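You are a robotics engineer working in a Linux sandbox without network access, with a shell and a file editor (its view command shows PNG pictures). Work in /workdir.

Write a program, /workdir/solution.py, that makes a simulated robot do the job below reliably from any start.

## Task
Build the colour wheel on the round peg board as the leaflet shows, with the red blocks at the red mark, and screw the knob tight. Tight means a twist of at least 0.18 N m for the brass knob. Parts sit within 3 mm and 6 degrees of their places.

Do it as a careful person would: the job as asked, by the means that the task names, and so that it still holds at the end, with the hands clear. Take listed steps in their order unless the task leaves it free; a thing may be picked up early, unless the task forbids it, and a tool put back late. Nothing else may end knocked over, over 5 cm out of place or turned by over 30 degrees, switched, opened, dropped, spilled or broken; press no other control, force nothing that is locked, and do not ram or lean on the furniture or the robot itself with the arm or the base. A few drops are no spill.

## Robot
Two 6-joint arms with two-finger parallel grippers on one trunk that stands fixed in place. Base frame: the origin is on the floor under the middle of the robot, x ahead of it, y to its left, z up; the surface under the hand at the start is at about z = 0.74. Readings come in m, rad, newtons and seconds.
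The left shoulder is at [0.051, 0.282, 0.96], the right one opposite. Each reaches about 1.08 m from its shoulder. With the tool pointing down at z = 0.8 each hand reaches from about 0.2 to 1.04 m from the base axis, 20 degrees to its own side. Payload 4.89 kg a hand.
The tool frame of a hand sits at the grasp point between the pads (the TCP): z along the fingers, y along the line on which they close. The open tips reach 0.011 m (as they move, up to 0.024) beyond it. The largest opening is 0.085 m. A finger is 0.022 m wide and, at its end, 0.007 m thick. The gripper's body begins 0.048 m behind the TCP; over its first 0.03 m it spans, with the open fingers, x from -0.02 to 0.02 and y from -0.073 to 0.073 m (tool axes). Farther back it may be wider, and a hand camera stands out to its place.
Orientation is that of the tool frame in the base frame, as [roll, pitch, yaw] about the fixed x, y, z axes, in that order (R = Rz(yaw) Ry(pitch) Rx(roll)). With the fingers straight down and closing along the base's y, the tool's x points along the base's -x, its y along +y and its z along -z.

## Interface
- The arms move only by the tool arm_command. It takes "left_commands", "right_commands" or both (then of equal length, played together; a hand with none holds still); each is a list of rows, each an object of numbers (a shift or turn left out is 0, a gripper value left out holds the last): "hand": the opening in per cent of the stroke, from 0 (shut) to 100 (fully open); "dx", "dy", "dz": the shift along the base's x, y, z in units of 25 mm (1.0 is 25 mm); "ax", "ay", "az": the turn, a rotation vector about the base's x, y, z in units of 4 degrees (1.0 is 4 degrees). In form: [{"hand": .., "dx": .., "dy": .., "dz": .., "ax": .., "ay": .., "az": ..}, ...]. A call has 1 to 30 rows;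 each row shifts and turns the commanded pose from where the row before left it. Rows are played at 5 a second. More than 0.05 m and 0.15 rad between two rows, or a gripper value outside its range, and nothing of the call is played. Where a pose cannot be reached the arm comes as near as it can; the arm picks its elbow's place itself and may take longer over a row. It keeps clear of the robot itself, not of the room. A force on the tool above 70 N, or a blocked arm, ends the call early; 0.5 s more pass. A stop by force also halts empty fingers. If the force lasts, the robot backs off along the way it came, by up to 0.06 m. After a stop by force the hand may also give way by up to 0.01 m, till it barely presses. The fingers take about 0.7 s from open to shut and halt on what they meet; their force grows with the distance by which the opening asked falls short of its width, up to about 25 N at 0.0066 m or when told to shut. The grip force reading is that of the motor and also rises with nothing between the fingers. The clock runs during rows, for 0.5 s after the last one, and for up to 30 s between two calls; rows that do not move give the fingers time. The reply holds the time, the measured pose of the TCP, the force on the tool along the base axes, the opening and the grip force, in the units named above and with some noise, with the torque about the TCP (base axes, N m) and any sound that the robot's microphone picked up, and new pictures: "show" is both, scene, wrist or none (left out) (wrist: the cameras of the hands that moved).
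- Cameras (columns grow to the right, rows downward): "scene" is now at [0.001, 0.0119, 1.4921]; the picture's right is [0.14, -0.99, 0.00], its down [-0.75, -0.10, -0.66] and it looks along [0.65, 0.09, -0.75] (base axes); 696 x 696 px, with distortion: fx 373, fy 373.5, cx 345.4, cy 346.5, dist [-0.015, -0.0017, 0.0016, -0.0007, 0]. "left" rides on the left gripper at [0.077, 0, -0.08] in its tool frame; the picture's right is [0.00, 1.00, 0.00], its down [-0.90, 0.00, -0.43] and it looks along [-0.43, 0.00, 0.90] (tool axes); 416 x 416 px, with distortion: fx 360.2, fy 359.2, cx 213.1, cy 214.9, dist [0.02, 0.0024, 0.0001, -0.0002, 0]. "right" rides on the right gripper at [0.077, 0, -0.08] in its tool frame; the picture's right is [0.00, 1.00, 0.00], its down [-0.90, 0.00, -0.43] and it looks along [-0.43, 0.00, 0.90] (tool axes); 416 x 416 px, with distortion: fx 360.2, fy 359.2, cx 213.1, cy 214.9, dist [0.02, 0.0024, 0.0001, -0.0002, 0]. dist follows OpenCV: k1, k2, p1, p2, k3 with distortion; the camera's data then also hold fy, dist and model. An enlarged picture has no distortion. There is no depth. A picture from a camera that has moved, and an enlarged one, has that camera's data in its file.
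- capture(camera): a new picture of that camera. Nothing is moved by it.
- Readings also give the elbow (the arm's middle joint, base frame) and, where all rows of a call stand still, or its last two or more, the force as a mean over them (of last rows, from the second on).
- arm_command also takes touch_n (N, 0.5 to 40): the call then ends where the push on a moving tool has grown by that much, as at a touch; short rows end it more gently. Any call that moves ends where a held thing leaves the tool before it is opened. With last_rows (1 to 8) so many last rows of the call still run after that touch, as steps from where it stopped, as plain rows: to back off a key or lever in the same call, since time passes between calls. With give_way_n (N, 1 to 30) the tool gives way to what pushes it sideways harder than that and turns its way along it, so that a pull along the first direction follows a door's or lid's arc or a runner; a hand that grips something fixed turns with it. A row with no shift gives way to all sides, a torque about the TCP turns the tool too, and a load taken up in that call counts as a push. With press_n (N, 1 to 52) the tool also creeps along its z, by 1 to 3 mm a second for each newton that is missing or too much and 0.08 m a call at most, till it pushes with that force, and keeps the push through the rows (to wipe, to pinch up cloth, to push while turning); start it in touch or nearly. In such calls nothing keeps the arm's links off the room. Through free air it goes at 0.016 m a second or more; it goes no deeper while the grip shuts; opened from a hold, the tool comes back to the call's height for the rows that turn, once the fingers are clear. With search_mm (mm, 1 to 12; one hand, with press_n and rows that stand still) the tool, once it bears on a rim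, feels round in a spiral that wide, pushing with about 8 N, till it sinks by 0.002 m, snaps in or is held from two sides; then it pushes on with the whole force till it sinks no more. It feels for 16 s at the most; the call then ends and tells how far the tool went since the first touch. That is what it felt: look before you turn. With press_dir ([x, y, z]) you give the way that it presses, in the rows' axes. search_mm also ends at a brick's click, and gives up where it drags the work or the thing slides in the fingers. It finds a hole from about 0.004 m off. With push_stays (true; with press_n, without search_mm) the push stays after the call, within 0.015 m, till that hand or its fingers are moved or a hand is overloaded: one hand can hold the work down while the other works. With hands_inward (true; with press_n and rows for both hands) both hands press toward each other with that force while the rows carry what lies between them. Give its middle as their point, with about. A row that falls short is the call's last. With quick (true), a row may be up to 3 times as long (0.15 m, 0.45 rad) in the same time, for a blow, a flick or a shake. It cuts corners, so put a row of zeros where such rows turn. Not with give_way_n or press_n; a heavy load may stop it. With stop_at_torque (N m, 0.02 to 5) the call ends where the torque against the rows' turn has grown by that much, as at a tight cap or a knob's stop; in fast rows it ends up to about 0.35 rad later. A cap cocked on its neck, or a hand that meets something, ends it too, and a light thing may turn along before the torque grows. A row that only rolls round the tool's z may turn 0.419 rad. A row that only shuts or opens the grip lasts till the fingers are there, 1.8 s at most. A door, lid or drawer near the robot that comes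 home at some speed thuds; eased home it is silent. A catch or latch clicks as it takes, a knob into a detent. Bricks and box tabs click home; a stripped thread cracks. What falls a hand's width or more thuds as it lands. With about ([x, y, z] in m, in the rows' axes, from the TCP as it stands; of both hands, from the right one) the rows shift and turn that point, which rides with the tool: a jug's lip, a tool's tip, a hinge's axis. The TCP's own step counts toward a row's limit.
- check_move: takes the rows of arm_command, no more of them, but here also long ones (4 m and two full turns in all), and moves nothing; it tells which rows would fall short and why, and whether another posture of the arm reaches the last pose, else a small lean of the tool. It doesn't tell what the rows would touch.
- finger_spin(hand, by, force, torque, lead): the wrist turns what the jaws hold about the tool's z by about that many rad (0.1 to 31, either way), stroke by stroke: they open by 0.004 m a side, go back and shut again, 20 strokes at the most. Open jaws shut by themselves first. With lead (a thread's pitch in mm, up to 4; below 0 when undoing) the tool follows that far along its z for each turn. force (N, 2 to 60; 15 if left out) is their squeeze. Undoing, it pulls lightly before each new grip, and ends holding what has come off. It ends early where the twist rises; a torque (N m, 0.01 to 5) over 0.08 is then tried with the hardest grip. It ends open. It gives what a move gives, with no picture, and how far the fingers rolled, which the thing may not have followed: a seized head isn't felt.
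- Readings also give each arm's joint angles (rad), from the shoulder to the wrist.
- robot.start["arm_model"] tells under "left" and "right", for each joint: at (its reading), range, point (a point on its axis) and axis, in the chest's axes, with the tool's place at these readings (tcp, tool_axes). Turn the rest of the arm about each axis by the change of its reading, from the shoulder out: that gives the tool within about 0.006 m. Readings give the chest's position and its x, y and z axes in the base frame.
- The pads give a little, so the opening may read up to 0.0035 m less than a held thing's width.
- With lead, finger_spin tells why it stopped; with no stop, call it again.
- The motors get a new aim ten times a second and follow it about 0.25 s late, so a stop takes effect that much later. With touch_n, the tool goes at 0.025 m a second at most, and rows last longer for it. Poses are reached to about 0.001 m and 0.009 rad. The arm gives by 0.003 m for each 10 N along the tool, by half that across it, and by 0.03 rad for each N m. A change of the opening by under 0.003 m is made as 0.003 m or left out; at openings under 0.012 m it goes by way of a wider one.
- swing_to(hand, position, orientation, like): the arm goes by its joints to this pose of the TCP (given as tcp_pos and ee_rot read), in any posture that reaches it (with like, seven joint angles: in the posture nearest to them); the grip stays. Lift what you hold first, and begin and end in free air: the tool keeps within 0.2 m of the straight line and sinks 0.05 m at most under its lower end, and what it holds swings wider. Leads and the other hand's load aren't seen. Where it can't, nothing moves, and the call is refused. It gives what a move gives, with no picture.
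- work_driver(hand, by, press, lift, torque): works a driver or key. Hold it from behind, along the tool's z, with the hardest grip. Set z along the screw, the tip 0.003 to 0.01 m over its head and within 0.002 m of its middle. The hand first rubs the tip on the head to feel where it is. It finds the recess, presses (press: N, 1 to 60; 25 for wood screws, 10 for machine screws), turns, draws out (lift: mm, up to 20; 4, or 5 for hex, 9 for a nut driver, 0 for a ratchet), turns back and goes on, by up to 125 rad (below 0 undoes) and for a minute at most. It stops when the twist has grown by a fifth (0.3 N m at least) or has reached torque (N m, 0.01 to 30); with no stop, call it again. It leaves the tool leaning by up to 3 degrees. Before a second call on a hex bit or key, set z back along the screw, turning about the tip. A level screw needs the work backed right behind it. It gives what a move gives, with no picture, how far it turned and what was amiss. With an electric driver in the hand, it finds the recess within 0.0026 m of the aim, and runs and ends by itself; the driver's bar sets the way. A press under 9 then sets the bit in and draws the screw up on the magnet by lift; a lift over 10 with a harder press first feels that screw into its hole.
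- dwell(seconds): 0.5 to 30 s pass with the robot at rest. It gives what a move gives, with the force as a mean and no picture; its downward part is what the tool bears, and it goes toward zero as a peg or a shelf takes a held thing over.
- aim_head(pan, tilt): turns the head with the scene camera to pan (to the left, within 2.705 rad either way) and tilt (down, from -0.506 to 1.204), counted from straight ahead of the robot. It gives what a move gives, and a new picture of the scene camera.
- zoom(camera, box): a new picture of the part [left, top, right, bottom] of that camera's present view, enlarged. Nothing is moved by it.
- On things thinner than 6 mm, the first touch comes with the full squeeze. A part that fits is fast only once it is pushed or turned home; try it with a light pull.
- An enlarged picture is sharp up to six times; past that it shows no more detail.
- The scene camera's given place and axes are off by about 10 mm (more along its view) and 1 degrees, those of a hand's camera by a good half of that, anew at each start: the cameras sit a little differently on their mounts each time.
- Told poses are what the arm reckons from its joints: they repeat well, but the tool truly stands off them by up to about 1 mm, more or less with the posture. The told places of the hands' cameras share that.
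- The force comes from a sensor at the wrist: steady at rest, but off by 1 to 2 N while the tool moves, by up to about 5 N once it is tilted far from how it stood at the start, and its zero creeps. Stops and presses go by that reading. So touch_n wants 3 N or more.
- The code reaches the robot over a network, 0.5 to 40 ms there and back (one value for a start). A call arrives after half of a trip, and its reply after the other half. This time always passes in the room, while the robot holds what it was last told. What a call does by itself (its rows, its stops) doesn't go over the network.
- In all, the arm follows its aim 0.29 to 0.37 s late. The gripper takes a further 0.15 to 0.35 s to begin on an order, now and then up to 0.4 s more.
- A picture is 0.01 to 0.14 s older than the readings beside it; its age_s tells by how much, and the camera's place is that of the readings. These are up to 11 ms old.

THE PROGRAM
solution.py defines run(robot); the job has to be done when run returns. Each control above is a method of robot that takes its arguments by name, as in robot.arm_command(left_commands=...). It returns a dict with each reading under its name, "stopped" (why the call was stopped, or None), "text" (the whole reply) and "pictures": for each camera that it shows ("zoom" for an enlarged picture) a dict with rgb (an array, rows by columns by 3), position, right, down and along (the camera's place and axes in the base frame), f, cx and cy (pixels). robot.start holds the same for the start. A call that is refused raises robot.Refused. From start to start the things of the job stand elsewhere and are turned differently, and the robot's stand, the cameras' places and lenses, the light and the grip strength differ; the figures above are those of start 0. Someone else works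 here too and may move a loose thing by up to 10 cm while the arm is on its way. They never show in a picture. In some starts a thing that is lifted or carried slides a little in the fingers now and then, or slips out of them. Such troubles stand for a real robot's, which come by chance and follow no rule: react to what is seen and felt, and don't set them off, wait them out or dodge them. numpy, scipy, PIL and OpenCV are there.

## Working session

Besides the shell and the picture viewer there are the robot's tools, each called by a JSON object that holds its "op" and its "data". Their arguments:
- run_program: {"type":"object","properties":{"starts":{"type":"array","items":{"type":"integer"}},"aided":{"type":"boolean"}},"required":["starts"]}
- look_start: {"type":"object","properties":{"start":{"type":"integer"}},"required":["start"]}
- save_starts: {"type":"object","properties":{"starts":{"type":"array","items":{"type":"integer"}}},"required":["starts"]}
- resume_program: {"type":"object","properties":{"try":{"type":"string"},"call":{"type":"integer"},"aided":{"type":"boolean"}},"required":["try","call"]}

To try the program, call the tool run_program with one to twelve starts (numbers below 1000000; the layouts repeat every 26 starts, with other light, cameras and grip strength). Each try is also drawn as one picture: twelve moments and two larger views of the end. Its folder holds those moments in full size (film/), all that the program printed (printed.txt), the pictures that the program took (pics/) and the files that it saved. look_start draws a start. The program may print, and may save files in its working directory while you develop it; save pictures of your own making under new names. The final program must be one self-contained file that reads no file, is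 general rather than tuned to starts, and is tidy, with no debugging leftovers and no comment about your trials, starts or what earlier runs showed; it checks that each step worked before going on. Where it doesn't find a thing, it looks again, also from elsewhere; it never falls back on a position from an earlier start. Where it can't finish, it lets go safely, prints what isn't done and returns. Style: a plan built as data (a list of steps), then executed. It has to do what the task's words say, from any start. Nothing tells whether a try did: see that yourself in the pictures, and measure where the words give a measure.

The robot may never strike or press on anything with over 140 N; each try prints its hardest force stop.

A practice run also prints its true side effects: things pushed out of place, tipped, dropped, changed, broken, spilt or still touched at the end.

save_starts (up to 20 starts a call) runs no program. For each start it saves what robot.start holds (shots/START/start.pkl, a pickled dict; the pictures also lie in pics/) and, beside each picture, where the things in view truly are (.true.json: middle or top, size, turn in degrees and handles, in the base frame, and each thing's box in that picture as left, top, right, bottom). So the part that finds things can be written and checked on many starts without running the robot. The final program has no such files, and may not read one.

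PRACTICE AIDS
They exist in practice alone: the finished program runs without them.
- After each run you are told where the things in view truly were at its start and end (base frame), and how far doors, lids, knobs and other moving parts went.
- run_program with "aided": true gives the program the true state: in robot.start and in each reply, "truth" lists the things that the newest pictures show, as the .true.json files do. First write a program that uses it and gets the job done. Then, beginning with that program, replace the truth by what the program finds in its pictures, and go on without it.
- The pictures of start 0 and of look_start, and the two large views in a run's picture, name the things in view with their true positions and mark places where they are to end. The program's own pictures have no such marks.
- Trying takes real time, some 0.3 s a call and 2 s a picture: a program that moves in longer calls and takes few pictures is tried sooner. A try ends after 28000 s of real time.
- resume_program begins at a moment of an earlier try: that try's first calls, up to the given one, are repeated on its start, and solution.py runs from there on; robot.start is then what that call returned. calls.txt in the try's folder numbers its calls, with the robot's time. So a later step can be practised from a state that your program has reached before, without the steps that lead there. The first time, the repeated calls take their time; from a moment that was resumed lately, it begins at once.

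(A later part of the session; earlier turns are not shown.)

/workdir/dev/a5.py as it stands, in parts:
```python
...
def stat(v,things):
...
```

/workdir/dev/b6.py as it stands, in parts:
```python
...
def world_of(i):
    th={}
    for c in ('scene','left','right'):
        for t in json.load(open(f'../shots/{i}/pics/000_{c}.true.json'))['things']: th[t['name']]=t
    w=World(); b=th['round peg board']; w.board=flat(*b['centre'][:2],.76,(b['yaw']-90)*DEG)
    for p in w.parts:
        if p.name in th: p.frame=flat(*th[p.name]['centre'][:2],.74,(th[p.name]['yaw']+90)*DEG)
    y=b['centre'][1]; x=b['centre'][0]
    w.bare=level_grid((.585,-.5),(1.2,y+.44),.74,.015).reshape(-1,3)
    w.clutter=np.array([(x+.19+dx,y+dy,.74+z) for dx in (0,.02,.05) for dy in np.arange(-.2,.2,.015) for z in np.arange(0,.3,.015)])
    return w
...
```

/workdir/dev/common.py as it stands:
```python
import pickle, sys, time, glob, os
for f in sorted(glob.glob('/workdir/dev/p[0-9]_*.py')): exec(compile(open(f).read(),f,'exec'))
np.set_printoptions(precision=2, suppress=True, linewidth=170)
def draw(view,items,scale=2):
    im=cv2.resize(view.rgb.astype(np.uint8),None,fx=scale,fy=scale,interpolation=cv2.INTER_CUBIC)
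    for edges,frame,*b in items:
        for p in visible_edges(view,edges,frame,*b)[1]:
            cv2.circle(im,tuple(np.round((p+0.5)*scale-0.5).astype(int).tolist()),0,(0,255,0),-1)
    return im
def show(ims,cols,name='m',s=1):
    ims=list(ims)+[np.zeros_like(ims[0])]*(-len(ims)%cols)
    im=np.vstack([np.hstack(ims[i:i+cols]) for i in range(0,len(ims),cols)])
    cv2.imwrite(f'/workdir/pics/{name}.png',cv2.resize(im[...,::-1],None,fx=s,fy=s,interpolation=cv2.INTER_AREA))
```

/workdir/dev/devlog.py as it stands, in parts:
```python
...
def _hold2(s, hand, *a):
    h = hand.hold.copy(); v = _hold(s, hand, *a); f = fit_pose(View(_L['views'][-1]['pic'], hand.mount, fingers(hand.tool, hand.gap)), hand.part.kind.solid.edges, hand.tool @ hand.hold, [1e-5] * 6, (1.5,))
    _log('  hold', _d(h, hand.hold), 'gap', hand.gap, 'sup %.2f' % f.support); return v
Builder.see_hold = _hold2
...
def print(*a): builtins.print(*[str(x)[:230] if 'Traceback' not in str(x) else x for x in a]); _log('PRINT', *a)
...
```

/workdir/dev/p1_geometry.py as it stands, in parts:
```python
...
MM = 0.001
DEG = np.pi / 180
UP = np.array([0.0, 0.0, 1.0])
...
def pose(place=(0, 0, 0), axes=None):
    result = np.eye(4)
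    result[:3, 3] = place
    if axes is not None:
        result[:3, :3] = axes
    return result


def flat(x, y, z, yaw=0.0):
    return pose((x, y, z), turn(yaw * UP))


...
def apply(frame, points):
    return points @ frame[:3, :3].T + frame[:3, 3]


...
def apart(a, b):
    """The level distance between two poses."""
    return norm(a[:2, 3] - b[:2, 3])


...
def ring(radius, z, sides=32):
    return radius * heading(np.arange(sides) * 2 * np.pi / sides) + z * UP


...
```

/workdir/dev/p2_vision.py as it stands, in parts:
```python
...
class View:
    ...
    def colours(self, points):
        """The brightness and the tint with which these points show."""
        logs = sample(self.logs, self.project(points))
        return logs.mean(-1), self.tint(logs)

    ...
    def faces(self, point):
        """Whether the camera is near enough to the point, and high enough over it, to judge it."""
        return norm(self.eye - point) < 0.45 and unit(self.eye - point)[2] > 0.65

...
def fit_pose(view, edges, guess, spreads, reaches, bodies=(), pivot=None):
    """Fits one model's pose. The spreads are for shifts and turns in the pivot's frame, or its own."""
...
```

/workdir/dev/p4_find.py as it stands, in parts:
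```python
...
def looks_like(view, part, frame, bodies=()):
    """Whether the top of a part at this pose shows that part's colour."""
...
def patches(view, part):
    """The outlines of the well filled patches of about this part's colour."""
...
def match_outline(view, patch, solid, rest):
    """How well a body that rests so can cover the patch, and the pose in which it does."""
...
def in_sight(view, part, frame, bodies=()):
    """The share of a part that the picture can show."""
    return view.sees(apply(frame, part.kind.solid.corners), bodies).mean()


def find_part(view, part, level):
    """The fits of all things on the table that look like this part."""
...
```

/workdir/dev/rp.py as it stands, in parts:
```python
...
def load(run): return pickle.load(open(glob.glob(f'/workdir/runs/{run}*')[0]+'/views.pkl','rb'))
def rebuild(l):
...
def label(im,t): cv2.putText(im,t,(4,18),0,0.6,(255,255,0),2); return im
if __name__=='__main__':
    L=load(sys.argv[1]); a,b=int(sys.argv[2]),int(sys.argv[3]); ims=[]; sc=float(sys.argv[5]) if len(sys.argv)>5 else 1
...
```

View /workdir/pics/m.png

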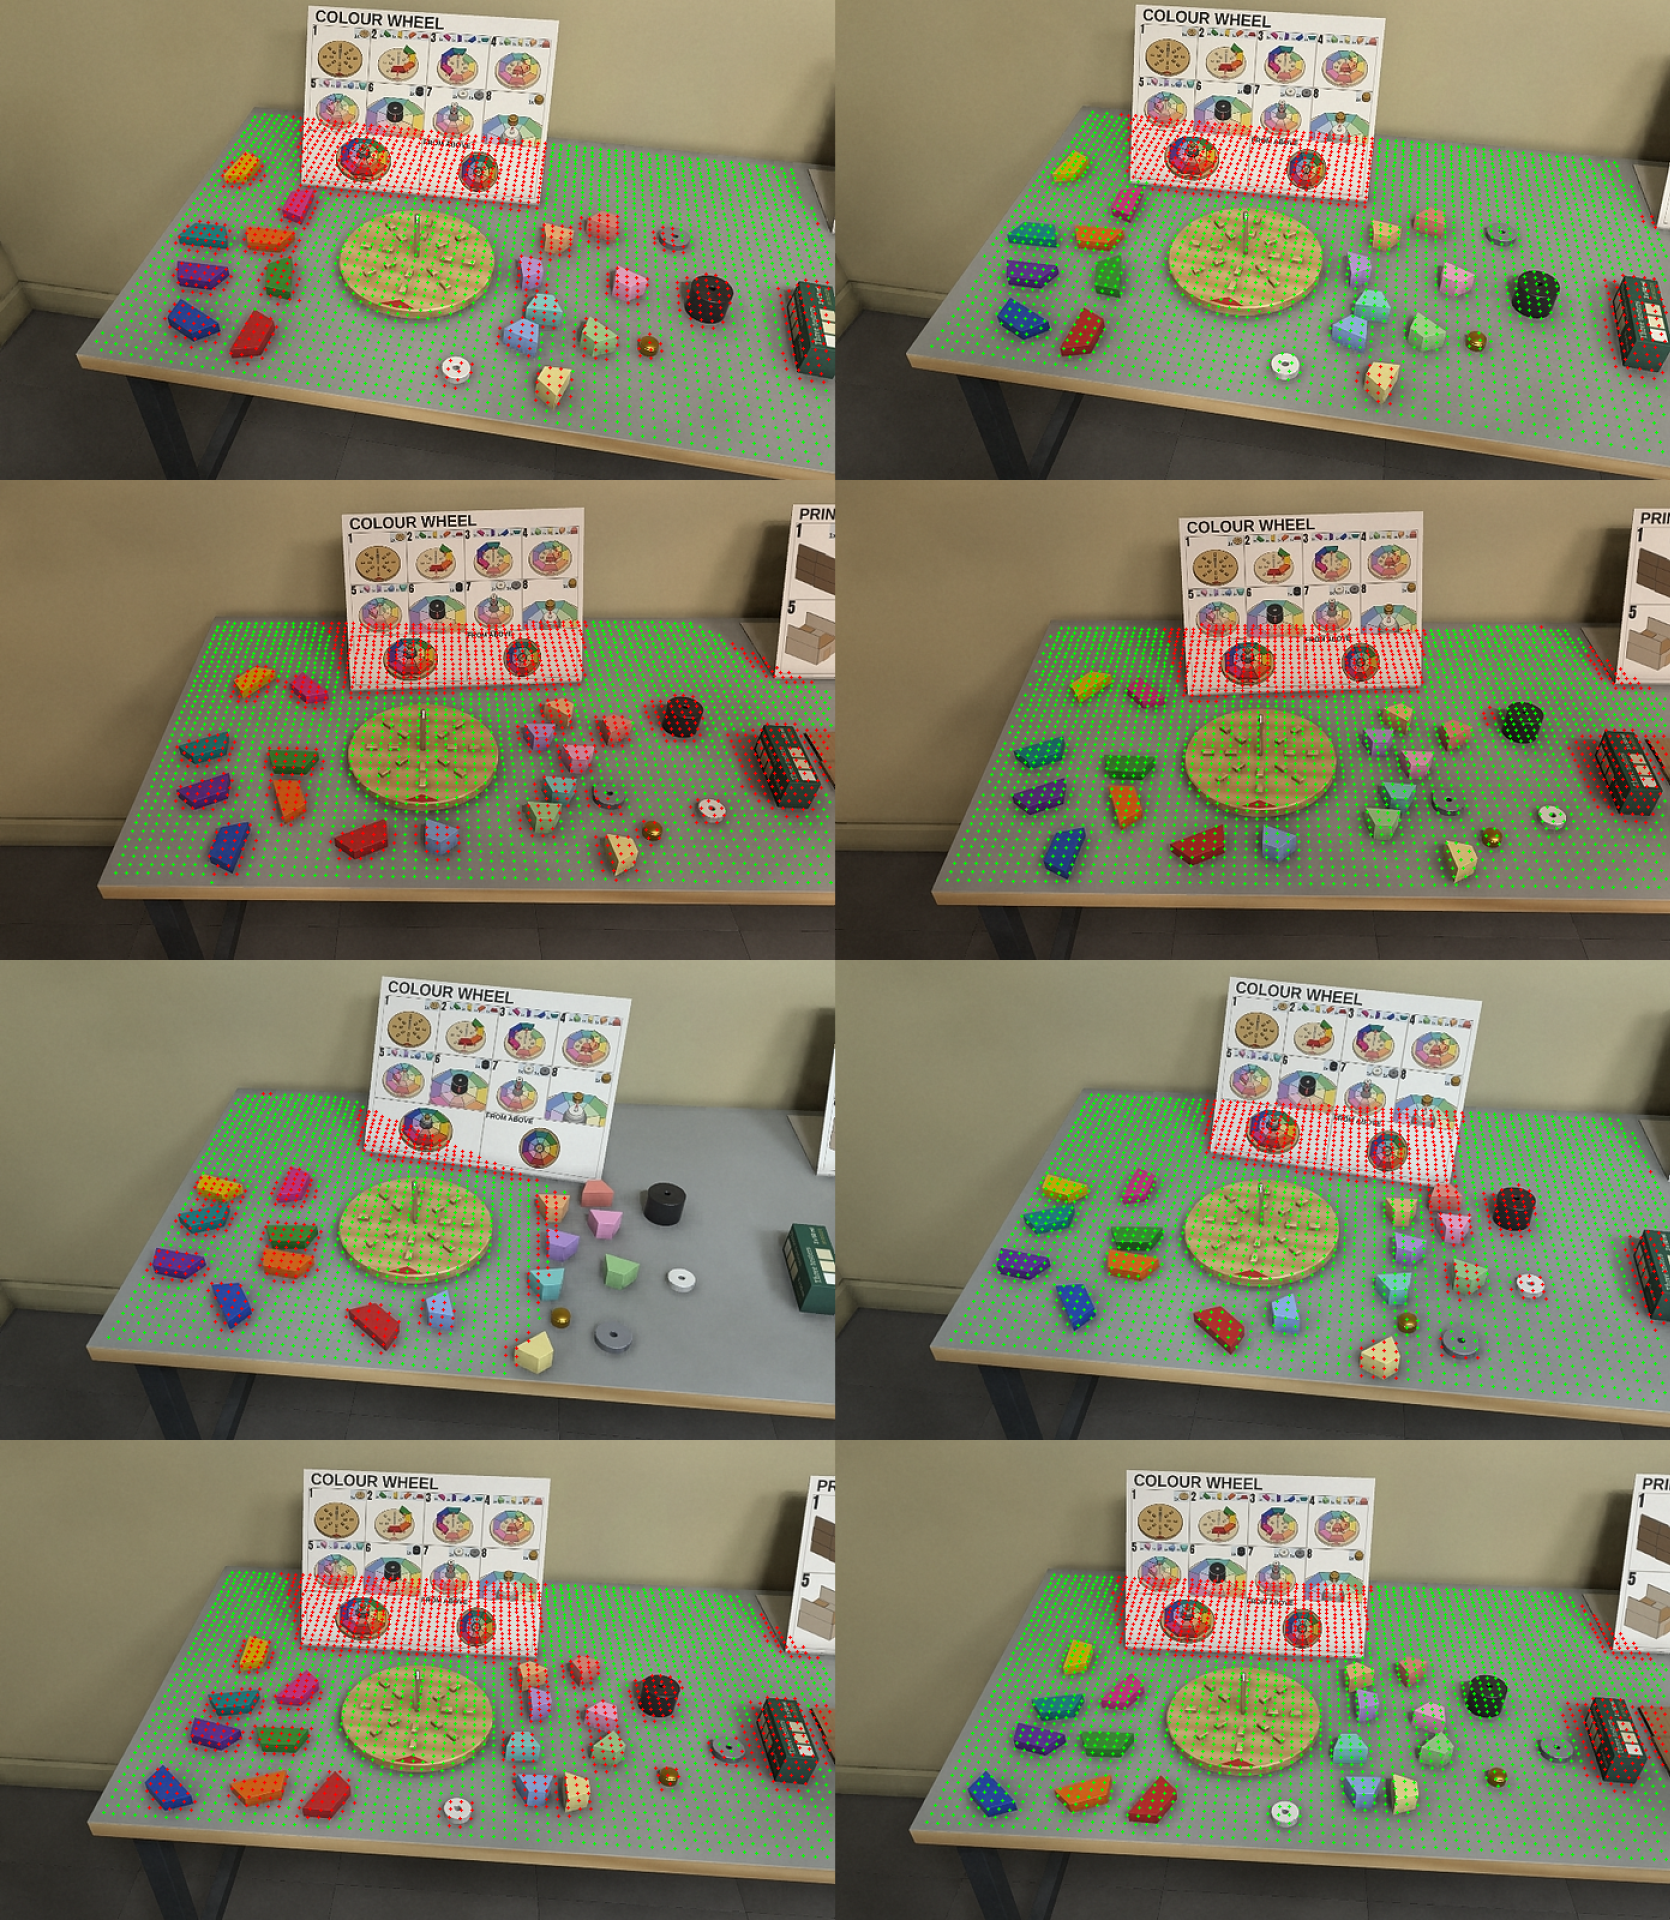

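```bash
cd /workdir/dev; cat > b14.py <<'EOF'
from rp import *
import json
def truth(i):
    th={}
    for c in ('scene','left','right'):
        for t in json.load(open(f'../shots/{i}/pics/000_{c}.true.json'))['things']: th[t['name']]=t
    return th
if __name__=='__main__':
  for run in sys.argv[1:]:
    th=truth(int(run.split('start')[1])); L=load(run); stat={}
    first=min(int(f.split('_')[-1][:-4]) for f in glob.glob(f'../runs/{run}/state_*'))
    for l in L:
        if l['cam']=='scene' or not 36<l['n']<first: continue
        w,v,_=rebuild(l)
        for p in w.parts:
            if p.name not in th: continue
            f=flat(*th[p.name]['centre'][:2],w.level,(th[p.name]['yaw']+90)*DEG)
            if in_sight(v,p,f)<0.99 or not v.faces(f[:3,3]): continue
            ok=any(apart(x.frame,f)<.004 for x in find_part(v,p,w.level))
            li,t=v.colours(apply(f,ring(0.3*p.kind.width,p.kind.height,16))); t=np.median(t.real)+1j*np.median(t.imag)
            stat.setdefault(p.name,[]).append((np.angle(t)/DEG,abs(t),np.exp(np.median(li)),ok))
            if not ok:
                m=[match_outline(v,pa,p.kind.solid,pose(w.level*UP)) for pa in patches(v,p)]; m=[round(s,2) for s,g in m if apart(g,f)<.02]
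                fit=fit_pose(v,p.kind.solid.edges,f,(8*MM,8*MM,0,0,0,10*DEG),(7,4,2,1.5))
                print('  miss',l['n'],p.name,'hue %.0f str %.2f light %.0f'%stat[p.name][-1][:3],m,'sup %.2f'%fit.support,looks_like(v,p,fit.frame))
    print(run,' '.join('%s:%.0f/%.2f'%(k[0]+k[5:8],*np.median(s,0)[:2]) for k,s in stat.items()),'found %d of %d'%(sum(x[3] for s in stat.values() for x in s),sum(map(len,stat.values()))))
EOF
python3 b14.py 013_start1 013_start2 013_start3 013_start4 008_start0
```

```text
  miss 48 deep yellow block hue 57 str 2.90 light 70 [0.94] sup 0.64 True
  miss 56 pale yellow block hue 53 str 0.38 light 191 [0.73] sup 0.99 True
  miss 80 deep yellow block hue 56 str 2.62 light 73 [0.91] sup 0.68 True
  miss 94 pale yellow block hue 53 str 0.38 light 181 [0.75] sup 0.99 True
013_start1 dblu:-141/1.05 dpur:-88/0.76 dtea:-178/1.17 dyel:56/2.62 dred:1/1.22 dgre:114/0.78 dora:36/1.58 dpin:-41/1.04 pyel:53/0.38 pgre:103/0.28 pblu:-143/0.41 pred:9/0.52 pora:34/0.52 ptea:-179/0.40 ppur:-91/0.32 found 39 of 43
013_start2 dblu:-141/1.06 dpur:-90/0.77 dtea:-177/1.16 dyel:56/2.34 dred:-1/1.08 dora:32/1.28 dgre:118/0.76 dpin:-42/1.05 pblu:-143/0.43 pyel:53/0.37 pgre:102/0.30 ptea:-179/0.42 pred:8/0.53 pora:34/0.54 ppur:-91/0.32 found 25 of 25
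  miss 40 deep yellow block hue 56 str 2.45 light 79 [0.95] sup 0.58 True
  miss 56 pale yellow block hue 54 str 0.36 light 187 [0.7] sup 0.92 True
  miss 64 deep yellow block hue 56 str 2.38 light 77 [0.95] sup 0.69 True
  miss 80 pale yellow block hue 54 str 0.34 light 214 [0.72] sup 0.98 True
  miss 84 pale orange block hue 33 str 0.49 light 162 [0.76] sup 0.92 True
013_start3 dpur:-90/0.80 dyel:56/2.33 dtea:-177/1.20 dora:34/1.41 dblu:-142/1.12 dgre:117/0.80 dpin:-43/1.05 dred:-0/1.22 pblu:-143/0.44 pyel:54/0.35 pora:33/0.50 pgre:107/0.28 ptea:-176/0.42 ppur:-95/0.34 pred:7/0.49 found 33 of 38
  miss 52 pale teal block hue -178 str 0.43 light 171 [0.67] sup 0.93 True
013_start4 dblu:-142/1.12 dpur:-89/0.82 dtea:-178/1.24 dyel:56/2.21 dred:-0/1.19 dora:28/1.12 dgre:119/0.69 dpin:-42/1.01 ptea:-176/0.45 pyel:54/0.37 pblu:-143/0.48 pgre:112/0.28 ppur:-99/0.37 pred:6/0.50 pora:33/0.45 found 27 of 28
  miss 56 pale orange block hue 34 str 0.55 light 126 [0.59] sup 0.97 True
008_start0 dblu:-141/1.06 dyel:55/2.13 dtea:-178/1.18 dpin:-41/1.07 dora:31/1.32 dgre:114/0.80 dred:0/1.23 dpur:-87/0.84 pblu:-143/0.42 pora:34/0.55 pred:9/0.54 pgre:101/0.30 ptea:-180/0.42 ppur:-92/0.32 pyel:52/0.41 found 23 of 24
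```

```bash
cd /workdir/dev; wc -l *.py; cat mk.sh; cat p1_geometry.py p2_vision.py p3_things.py
```

```text
    35 a1.py
    28 a2.py
    19 a3.py
    31 a4.py
    32 a5.py
    37 a6.py
    23 b1.py
    12 b10.py
    12 b11.py
    15 b12.py
    15 b13.py
    26 b14.py
    34 b2.py
    20 b3.py
    22 b4.py
    14 b5.py
    32 b6.py
    10 b7.py
    10 b8.py
    31 b9.py
    13 common.py
    82 devlog.py
    27 e1.py
    60 e2.py
    46 e3.py
    41 e4.py
    45 lib0.py
    12 mont.py
   164 p1_geometry.py
   174 p2_vision.py
    68 p3_things.py
   142 p4_find.py
   116 p5_world.py
   209 p6_hand.py
   240 p7_plan.py
   381 p8_build.py
    19 rp.py
    37 v0.py
  2334 total
#!/bin/sh
cd /workdir/dev
if [ "$1" = final ]; then cat p[0-9]_*.py > ../solution.py; else cat p[0-9]_*.py devlog.py $1 > ../solution.py; fi
python3 -m py_compile ../solution.py && wc -l ../solution.py; rm -rf ../__pycache__
"""Builds the colour wheel on the round peg board and screws the knob tight.

The left hand builds; the right hand fetches what the left one cannot reach.
Every part is found in the hand cameras' pictures by fitting its outline.
Lengths are in metres and angles in radians; a pose is a 4 x 4 matrix.
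"""
from dataclasses import dataclass
from functools import cache

import cv2
import numpy as np
from numpy.linalg import inv, norm
from scipy import ndimage
from scipy.spatial import ConvexHull, cKDTree
from scipy.spatial.distance import cdist
from scipy.spatial.transform import Rotation

MM = 0.001
DEG = np.pi / 180
UP = np.array([0.0, 0.0, 1.0])


# ---------------------------------------------------------------- geometry

def turn(vector):
    return cv2.Rodrigues(np.asarray(vector, float))[0]


def rotvec(matrix):
    return Rotation.from_matrix(matrix[:3, :3]).as_rotvec()


def pose(place=(0, 0, 0), axes=None):
    result = np.eye(4)
    result[:3, 3] = place
    if axes is not None:
        result[:3, :3] = axes
    return result


def flat(x, y, z, yaw=0.0):
    return pose((x, y, z), turn(yaw * UP))


def nudge(change):
    """The pose for a shift and a rotation vector."""
    return pose(change[:3], turn(change[3:6]))


def shifted(frame, shift):
    return pose(shift) @ frame


def raised(frame, height):
    return shifted(frame, height * UP)


def backed(tool, distance):
    """The tool pose drawn back along its fingers."""
    return tool @ pose(-distance * UP)


def apply(frame, points):
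    return points @ frame[:3, :3].T + frame[:3, 3]


def unit(vectors):
    return vectors / np.maximum(norm(vectors, axis=-1, keepdims=True), 1e-12)


def heading(angle):
    return np.stack([np.cos(angle), np.sin(angle), np.zeros_like(angle)], -1)


def yaw_of(frame):
    return np.arctan2(frame[1, 0], frame[0, 0])


def tilt_of(frame):
    return np.arccos(np.clip(frame[2, 2], -1, 1))


def wrapped(angle):
    return (angle + np.pi) % (2 * np.pi) - np.pi


def apart(a, b):
    """The level distance between two poses."""
    return norm(a[:2, 3] - b[:2, 3])


class Solid:
    """A convex body. Each row of edges holds a point on an edge, the edge's direction
    and the normals of the two faces that meet there; skin holds points all over it."""

    def __init__(self, corners, pitch=2 * MM):
        self.corners = np.asarray(corners, float)
        hull = ConvexHull(self.corners)
        self.planes = np.unique(hull.equations.round(6) + 0.0, axis=0)
        self.middle = (self.corners.min(0) + self.corners.max(0)) / 2
        self.radius = norm(self.corners - self.middle, axis=1).max()
        normals = hull.equations[:, :3]
        rows = []
        for i, others in enumerate(hull.neighbors):
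            for k, j in enumerate(others):
                if i < j and normals[i] @ normals[j] < 0.9999:
                    ends = self.corners[np.delete(hull.simplices[i], k)]
                    rows.append(edge_rows(*ends, normals[i], normals[j], pitch))
        self.edges = np.concatenate(rows)
        spans = (np.linspace(a, b, 2 + int((b - a) / (4 * pitch)))
                 for a, b in zip(self.corners.min(0), self.corners.max(0)))
        grid = np.stack(np.meshgrid(*spans), -1).reshape(-1, 3)
        self.skin = np.vstack([self.edges[::2, 0], grid[abs(self.distance(grid)) < 0.1 * MM]])

    def distance(self, points):
        """How far the points lie outside; never more than they truly do."""
        return (points @ self.planes[:, :3].T + self.planes[:, 3]).max(-1)

    def hides(self, eye, points, margin=0.0):
        """Which lines of sight from the eye to the points pass through the body."""
        start = self.planes[:, :3] @ eye + self.planes[:, 3] - margin
        rate = (points - eye) @ self.planes[:, :3].T
        share = -start / np.where(abs(rate) < 1e-9, 1e-9, rate)
        enter = np.where(rate <= -1e-9, share, 0).max(1)
        leave = np.where(rate > -1e-9, share, 1).min(1)
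        return np.maximum(enter, 0) < np.minimum(leave, 1)


def edge_rows(a, b, normal, other_normal, pitch):
    count = max(1, round(norm(b - a) / pitch))
    points = a + np.outer((np.arange(count) + 0.5) / count, b - a)
    return np.array([[p, unit(b - a), normal, other_normal] for p in points])


def moved_edges(frame, edges):
    return edges @ frame[:3, :3].T + np.outer((1, 0, 0, 0), frame[:3, 3])


def painted(corners, pitch=2 * MM):
    """The edge rows of a figure on a level face; its two normals are the same."""
    pairs = zip(corners, np.roll(corners, -1, 0))
    return np.concatenate([edge_rows(a, b, UP, UP, pitch) for a, b in pairs])


def ring(radius, z, sides=32):
    return radius * heading(np.arange(sides) * 2 * np.pi / sides) + z * UP


def lathe(profile, sides=32, pitch=2 * MM):
    """A round body from (radius, height) pairs in mm."""
    return Solid(np.vstack([ring(r * MM, z * MM, sides) for r, z in profile]), pitch)


def cuboid(low, high):
    """The corners of a box that is given in mm."""
    return np.array([(x, y, z) for x in (low[0], high[0]) for y in (low[1], high[1])
                     for z in (low[2], high[2])]) * MM


def wedge(depth, length, height):
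    """An eighth of a ring, in mm. Its x points to the long side, away from the post."""
    short = length - 2 * depth * np.tan(np.pi / 8)
    return Solid(np.array([(x, side * y, z) for x, y in ((depth / 2, length / 2), (-depth / 2, short / 2))
                           for side in (-1, 1) for z in (0, height)]) * MM)


# ---------------------------------------------------------------- pictures

class View:
    """A picture, the place of its camera and the robot's own bodies in front of it."""

    def __init__(self, picture, mount, screens=(), white=0j):
        self.rgb = picture["rgb"].astype(np.float32)
        u, _, v = np.linalg.svd(np.array([picture[k] for k in ("right", "down", "along")]).T)
        self.told = pose(picture["position"], u @ v)
        self.frame = self.told @ mount
        self.focal = np.array([picture["f"], picture.get("fy", picture["f"])])
        self.centre = np.array([picture["cx"], picture["cy"]])
        self.bend = np.asarray(picture.get("dist", np.zeros(5)), float)
        self.screens = list(screens)
        self.white = white
        logs = np.log(self.rgb + 30)
        self.contrast = 100 * (logs - 0.6 * logs.mean(2, keepdims=True))
        self.logs = np.log(cv2.GaussianBlur(self.rgb, (0, 0), 1.0) + 6)
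        slopes = np.diff(cv2.GaussianBlur(self.contrast, (0, 0), 1.0), axis=0)
        self.grain = max(1.0, 3 * np.median(norm(slopes, axis=-1)))

    @property
    def eye(self):
        return self.frame[:3, 3]

    def tint(self, logs):
        """Colours as complex numbers: the angle is the hue, the size its strength."""
        return logs @ np.exp(2j * np.pi / 3 * np.arange(3)) - self.white

    def colours(self, points):
        """The brightness and the tint with which these points show."""
        logs = sample(self.logs, self.project(points))
        return logs.mean(-1), self.tint(logs)

    def point_at(self, pixel, height):
        """The point at this height that shows at the pixel."""
        sight = np.array([0.0, 0.0, 1.0])
        for _ in range(3):
            sight[:2] += (pixel - self.pixels(sight)) / self.focal
        sight = self.frame[:3, :3] @ sight
        return self.eye + sight * (height - self.eye[2]) / min(sight[2], -0.05)

    def outline(self, solid, frame):
        return cv2.convexHull(self.project(apply(frame, solid.corners)).astype(np.float32))[:, 0]

    def pixels(self, points):
        """Where points that are given in the camera's frame show in the picture."""
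        depth = np.maximum(points[..., 2], 0.01)
        x, y = np.clip(points[..., 0] / depth, -2, 2), np.clip(points[..., 1] / depth, -2, 2)
        k1, k2, p1, p2 = self.bend[:4]
        r = x * x + y * y
        gain = 1 + r * (k1 + r * k2)
        return np.stack([x * gain + 2 * p1 * x * y + p2 * (r + 2 * x * x),
                         y * gain + 2 * p2 * x * y + p1 * (r + 2 * y * y)], -1) * self.focal + self.centre

    def project(self, points):
        return self.pixels(apply(inv(self.frame), points))

    def inside(self, pixels, border=0):
        return ((pixels >= border) & (pixels <= len(self.rgb) - 1 - border)).all(-1)

    def faces(self, point):
        """Whether the camera is near enough to the point, and high enough over it, to judge it."""
        return norm(self.eye - point) < 0.45 and unit(self.eye - point)[2] > 0.65

    def sees(self, points, bodies=(), border=3):
        """Which points lie in the picture and behind neither the hand nor the bodies."""
        seen = self.inside(self.project(points), border)
        for group, margin in ((self.screens, 2.5 * MM), (bodies, -0.4 * MM)):
            for solid, frame in group:
                back = inv(frame)
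                seen[seen] = ~solid.hides(apply(back, self.eye), apply(back, points[seen]), margin)
        return seen


def sample(image, pixels):
    """The image's values between its pixels."""
    rows = pixels.reshape(len(pixels), -1, 2).astype(np.float32)
    values = cv2.remap(image, rows[..., 0], rows[..., 1], cv2.INTER_LINEAR, borderMode=cv2.BORDER_REPLICATE)
    return values.reshape(*pixels.shape[:-1], -1)


def visible_edges(view, edges, frame, bodies=()):
    """The edge points that should show, their pixels and the edges' normals in the picture."""
    sight = unit(apply(inv(frame), view.eye) - edges[:, 0])
    one, other = (edges[:, 2] * sight).sum(1), (edges[:, 3] * sight).sum(1)
    bend = (edges[:, 2] * edges[:, 3]).sum(1)
    crease = (np.minimum(one, other) > 0.12) & ((bend < 0.8) | (bend > 0.9999))
    edges = edges[((one > 0) != (other > 0)) | crease]
    edges = edges[view.sees(apply(frame, edges[:, 0]), bodies, border=6)]
    pixels = view.project(apply(frame, edges[:, 0]))
    along = unit(view.project(apply(frame, edges[:, 0] + 0.1 * MM * edges[:, 1])) - pixels)
    return edges[:, 0], pixels, along[:, ::-1] * (1, -1)


def nearest_steps(view, pixels, normals, reach):
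    """How far along each normal the clearest step in colour lies, and how clear it is."""
    if not len(pixels):
        return np.zeros(0), np.zeros(0)
    offsets = np.arange(-np.ceil(reach) - 1.5, np.ceil(reach) + 1.6, 0.5)
    along = normals[:, ::-1] * (-1, 1)
    grid = (pixels[:, None, None] + offsets[:, None, None] * normals[:, None, None]
            + np.arange(-2, 3)[:, None] * along[:, None, None])
    profile = sample(view.contrast, grid).mean(2)
    slope = norm(profile[:, 4:] + profile[:, 3:-1] - profile[:, 1:-3] - profile[:, :-4], axis=-1) / 3
    before, here, after, offsets = slope[:, :-2], slope[:, 1:-1], slope[:, 2:], offsets[3:-3]
    peaks = here * (here >= before) * (here > after)
    best = np.argmax(np.sqrt(peaks) / (1 + 0.5 * (offsets / reach) ** 2), 1)
    a, b, c, strength = (values[np.arange(len(best)), best] for values in (before, here, after, peaks))
    return offsets[best] + np.clip(0.25 * (a - c) / np.minimum(a - 2 * b + c, -1e-6), -0.25, 0.25), strength


@dataclass
class Fit:
    values: np.ndarray
    support: float
    count: int
    frame: np.ndarray = None


def fit_edges(scenes, place, spreads, reaches):
    """Adjusts some values until the models' edges lie on those of the pictures.

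    A scene is (view, edges, bodies in the way). place(values) gives a camera
    pose and a model pose for each scene. spreads tells how far each value is
    expected to lie from zero, and reaches how far, in pixels, each round looks.
    """
    spreads = np.asarray(spreads, float)
    values = np.zeros(len(spreads))
    for reach in reaches:
        found = []
        for (view, edges, bodies), (camera, frame) in zip(scenes, place(values)):
            view.frame = camera
            points, pixels, normals = visible_edges(view, edges, frame, bodies)
            offsets, strength = nearest_steps(view, pixels, normals, reach)
            found.append((view, points, pixels + offsets[:, None] * normals, normals, strength / view.grain))
        trust = np.clip(np.concatenate([item[-1] for item in found]) - 0.7, 0, 3) / 3

        def misses(trial):
            return np.concatenate([((view.pixels(apply(inv(camera) @ frame, points)) - pixels) * normals).sum(1)
                                   for (view, points, pixels, normals, _), (camera, frame)
                                   in zip(found, place(trial))])

        miss = misses(values)
        slopes = np.stack([misses(values + step) - miss for step in np.diag(spreads) * 0.01], 1) * 100
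        scale, change = max(0.45, reach / 4), np.zeros(len(values))
        for width in (3, 2, 1, 1, 1):
            weights = trust / (1 + ((miss + slopes @ change) / (width * scale)) ** 2) ** 2 / (3 * scale) ** 2
            change = -np.linalg.solve((slopes.T * weights) @ slopes + np.eye(len(values)),
                                      (slopes.T * weights) @ miss + values / spreads)
        values = values + change * spreads
    for (view, _, _), (camera, _) in zip(scenes, place(values)):
        view.frame = camera
    agree = (abs(miss + slopes @ change) < 1.0) & (trust > 0.1)
    return Fit(values, agree.sum() / max(len(agree), 1), int(agree.sum()))


def fit_pose(view, edges, guess, spreads, reaches, bodies=(), pivot=None):
    """Fits one model's pose. The spreads are for shifts and turns in the pivot's frame, or its own."""
    free = np.flatnonzero(spreads)
    camera = view.frame
    pivot = guess if pivot is None else pivot

    def moved(values):
        change = np.zeros(6)
        change[free] = values
        return pivot @ nudge(change) @ inv(pivot) @ guess

    fit = fit_edges([(view, edges, bodies)], lambda values: [(camera, moved(values))],
                    np.asarray(spreads)[free], reaches)
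    fit.frame = moved(fit.values)
    return fit


# ---------------------------------------------------------------- the kit

TABLE_GUESS = 0.74
BOARD_RADIUS = 120 * MM
BOARD_HEIGHT = 20 * MM
POST_HEIGHT = 80 * MM

# The board's frame lies on its top at the post, with x toward the red mark.
BOARD = lathe([(120, -20), (120, -2), (118, 0)], sides=36, pitch=3 * MM)
POST = lathe([(4, 0), (4, 78), (2.8, 80)], sides=12)
PEG = Solid(np.vstack([cuboid((-9, -5, 0), (9, 5, 6.5)), cuboid((-7.5, -3.5, 7), (7.5, 3.5, 8))]))
MARK = np.array([(101, 0, 0), (114, -26, 0), (117, 0, 0), (114, 26, 0)]) * MM
RIM_AND_MARK = np.concatenate([BOARD.edges[np.isclose(BOARD.edges[:, 0, 2], -2 * MM)], painted(MARK, MM)])
PEG_TOP = PEG.edges[PEG.edges[:, 0, 2] > 6.4 * MM]
WOOD_HUE = 42 * DEG


@dataclass(eq=False)
class Kind:
    """A shape of part; its frame lies in the middle of its underside."""
    solid: Solid
    floor: float            # how near to its underside the fingertips may come
    strengths: tuple        # the range of its colour's strength
    shades: tuple = None    # for a bored part, the range of its brightness against the table's
    is_round: bool = True

    def __post_init__(self):
        self.width, _, self.height = np.ptp(self.solid.corners, axis=0)
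        self.top_edges = self.solid.edges[np.isclose(self.solid.edges[:, 0, 2], self.height)]


DEEP = Kind(wedge(36, 81.3, 18), 9.5 * MM, strengths=(0.5, 9), is_round=False)
PALE = Kind(wedge(32, 50, 31), 21.5 * MM, strengths=(0.17, 0.72), is_round=False)
HUB = Kind(lathe([(28.5, 0), (28.5, 44)]), 34 * MM, strengths=(0, 0.25), shades=(0, 0.7))
GREY = Kind(lathe([(24, 0), (24, 11)]), 2.5 * MM, strengths=(0, 0.25), shades=(0.65, 1.25))
WHITE = Kind(lathe([(19, 0), (19, 11)]), 2.5 * MM, strengths=(0, 0.25), shades=(1.15, 9))
KNOB = Kind(lathe([(12.8, 0), (12.8, 12), (11.8, 15.3), (8.5, 18.2), (3.5, 19.8)], sides=48), 4 * MM, strengths=(0.75, 9))

# The leaflet's colours, anticlockwise from the red mark, with their hues in degrees.
WHEEL = {"red": 4, "orange": 35, "yellow": 55, "green": 108, "teal": 181, "blue": 218, "purple": 270, "pink": 321}
RINGS = {"deep": (DEEP, 82 * MM), "pale": (PALE, 46 * MM)}
STACK = {"black hub": (HUB, 0), "grey disc": (GREY, 0), "white disc": (WHITE, 0), "brass knob": (KNOB, 49)}


@dataclass(eq=False)
class Part:
    name: str
    kind: Kind
    hue: float
    seat: np.ndarray            # its place in the board's frame
    frame: np.ndarray = None    # where it lies loose, if that is known
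    last_seen: np.ndarray = None
    seated: bool = False

    def lose(self, frame):
        self.frame, self.last_seen, self.seated = None, frame[:3, 3], False


def kit():
    parts = [Part(f"{shade} {colour} block", kind, hue * DEG, flat(0, 0, 0, k * np.pi / 4) @ pose((radius, 0, 0)))
             for shade, (kind, radius) in RINGS.items() for k, (colour, hue) in enumerate(WHEEL.items())]
    level = 0.0
    for name, (kind, hue) in STACK.items():
        parts.append(Part(name, kind, hue * DEG, pose(level * UP)))
        level += kind.height
    return parts
```

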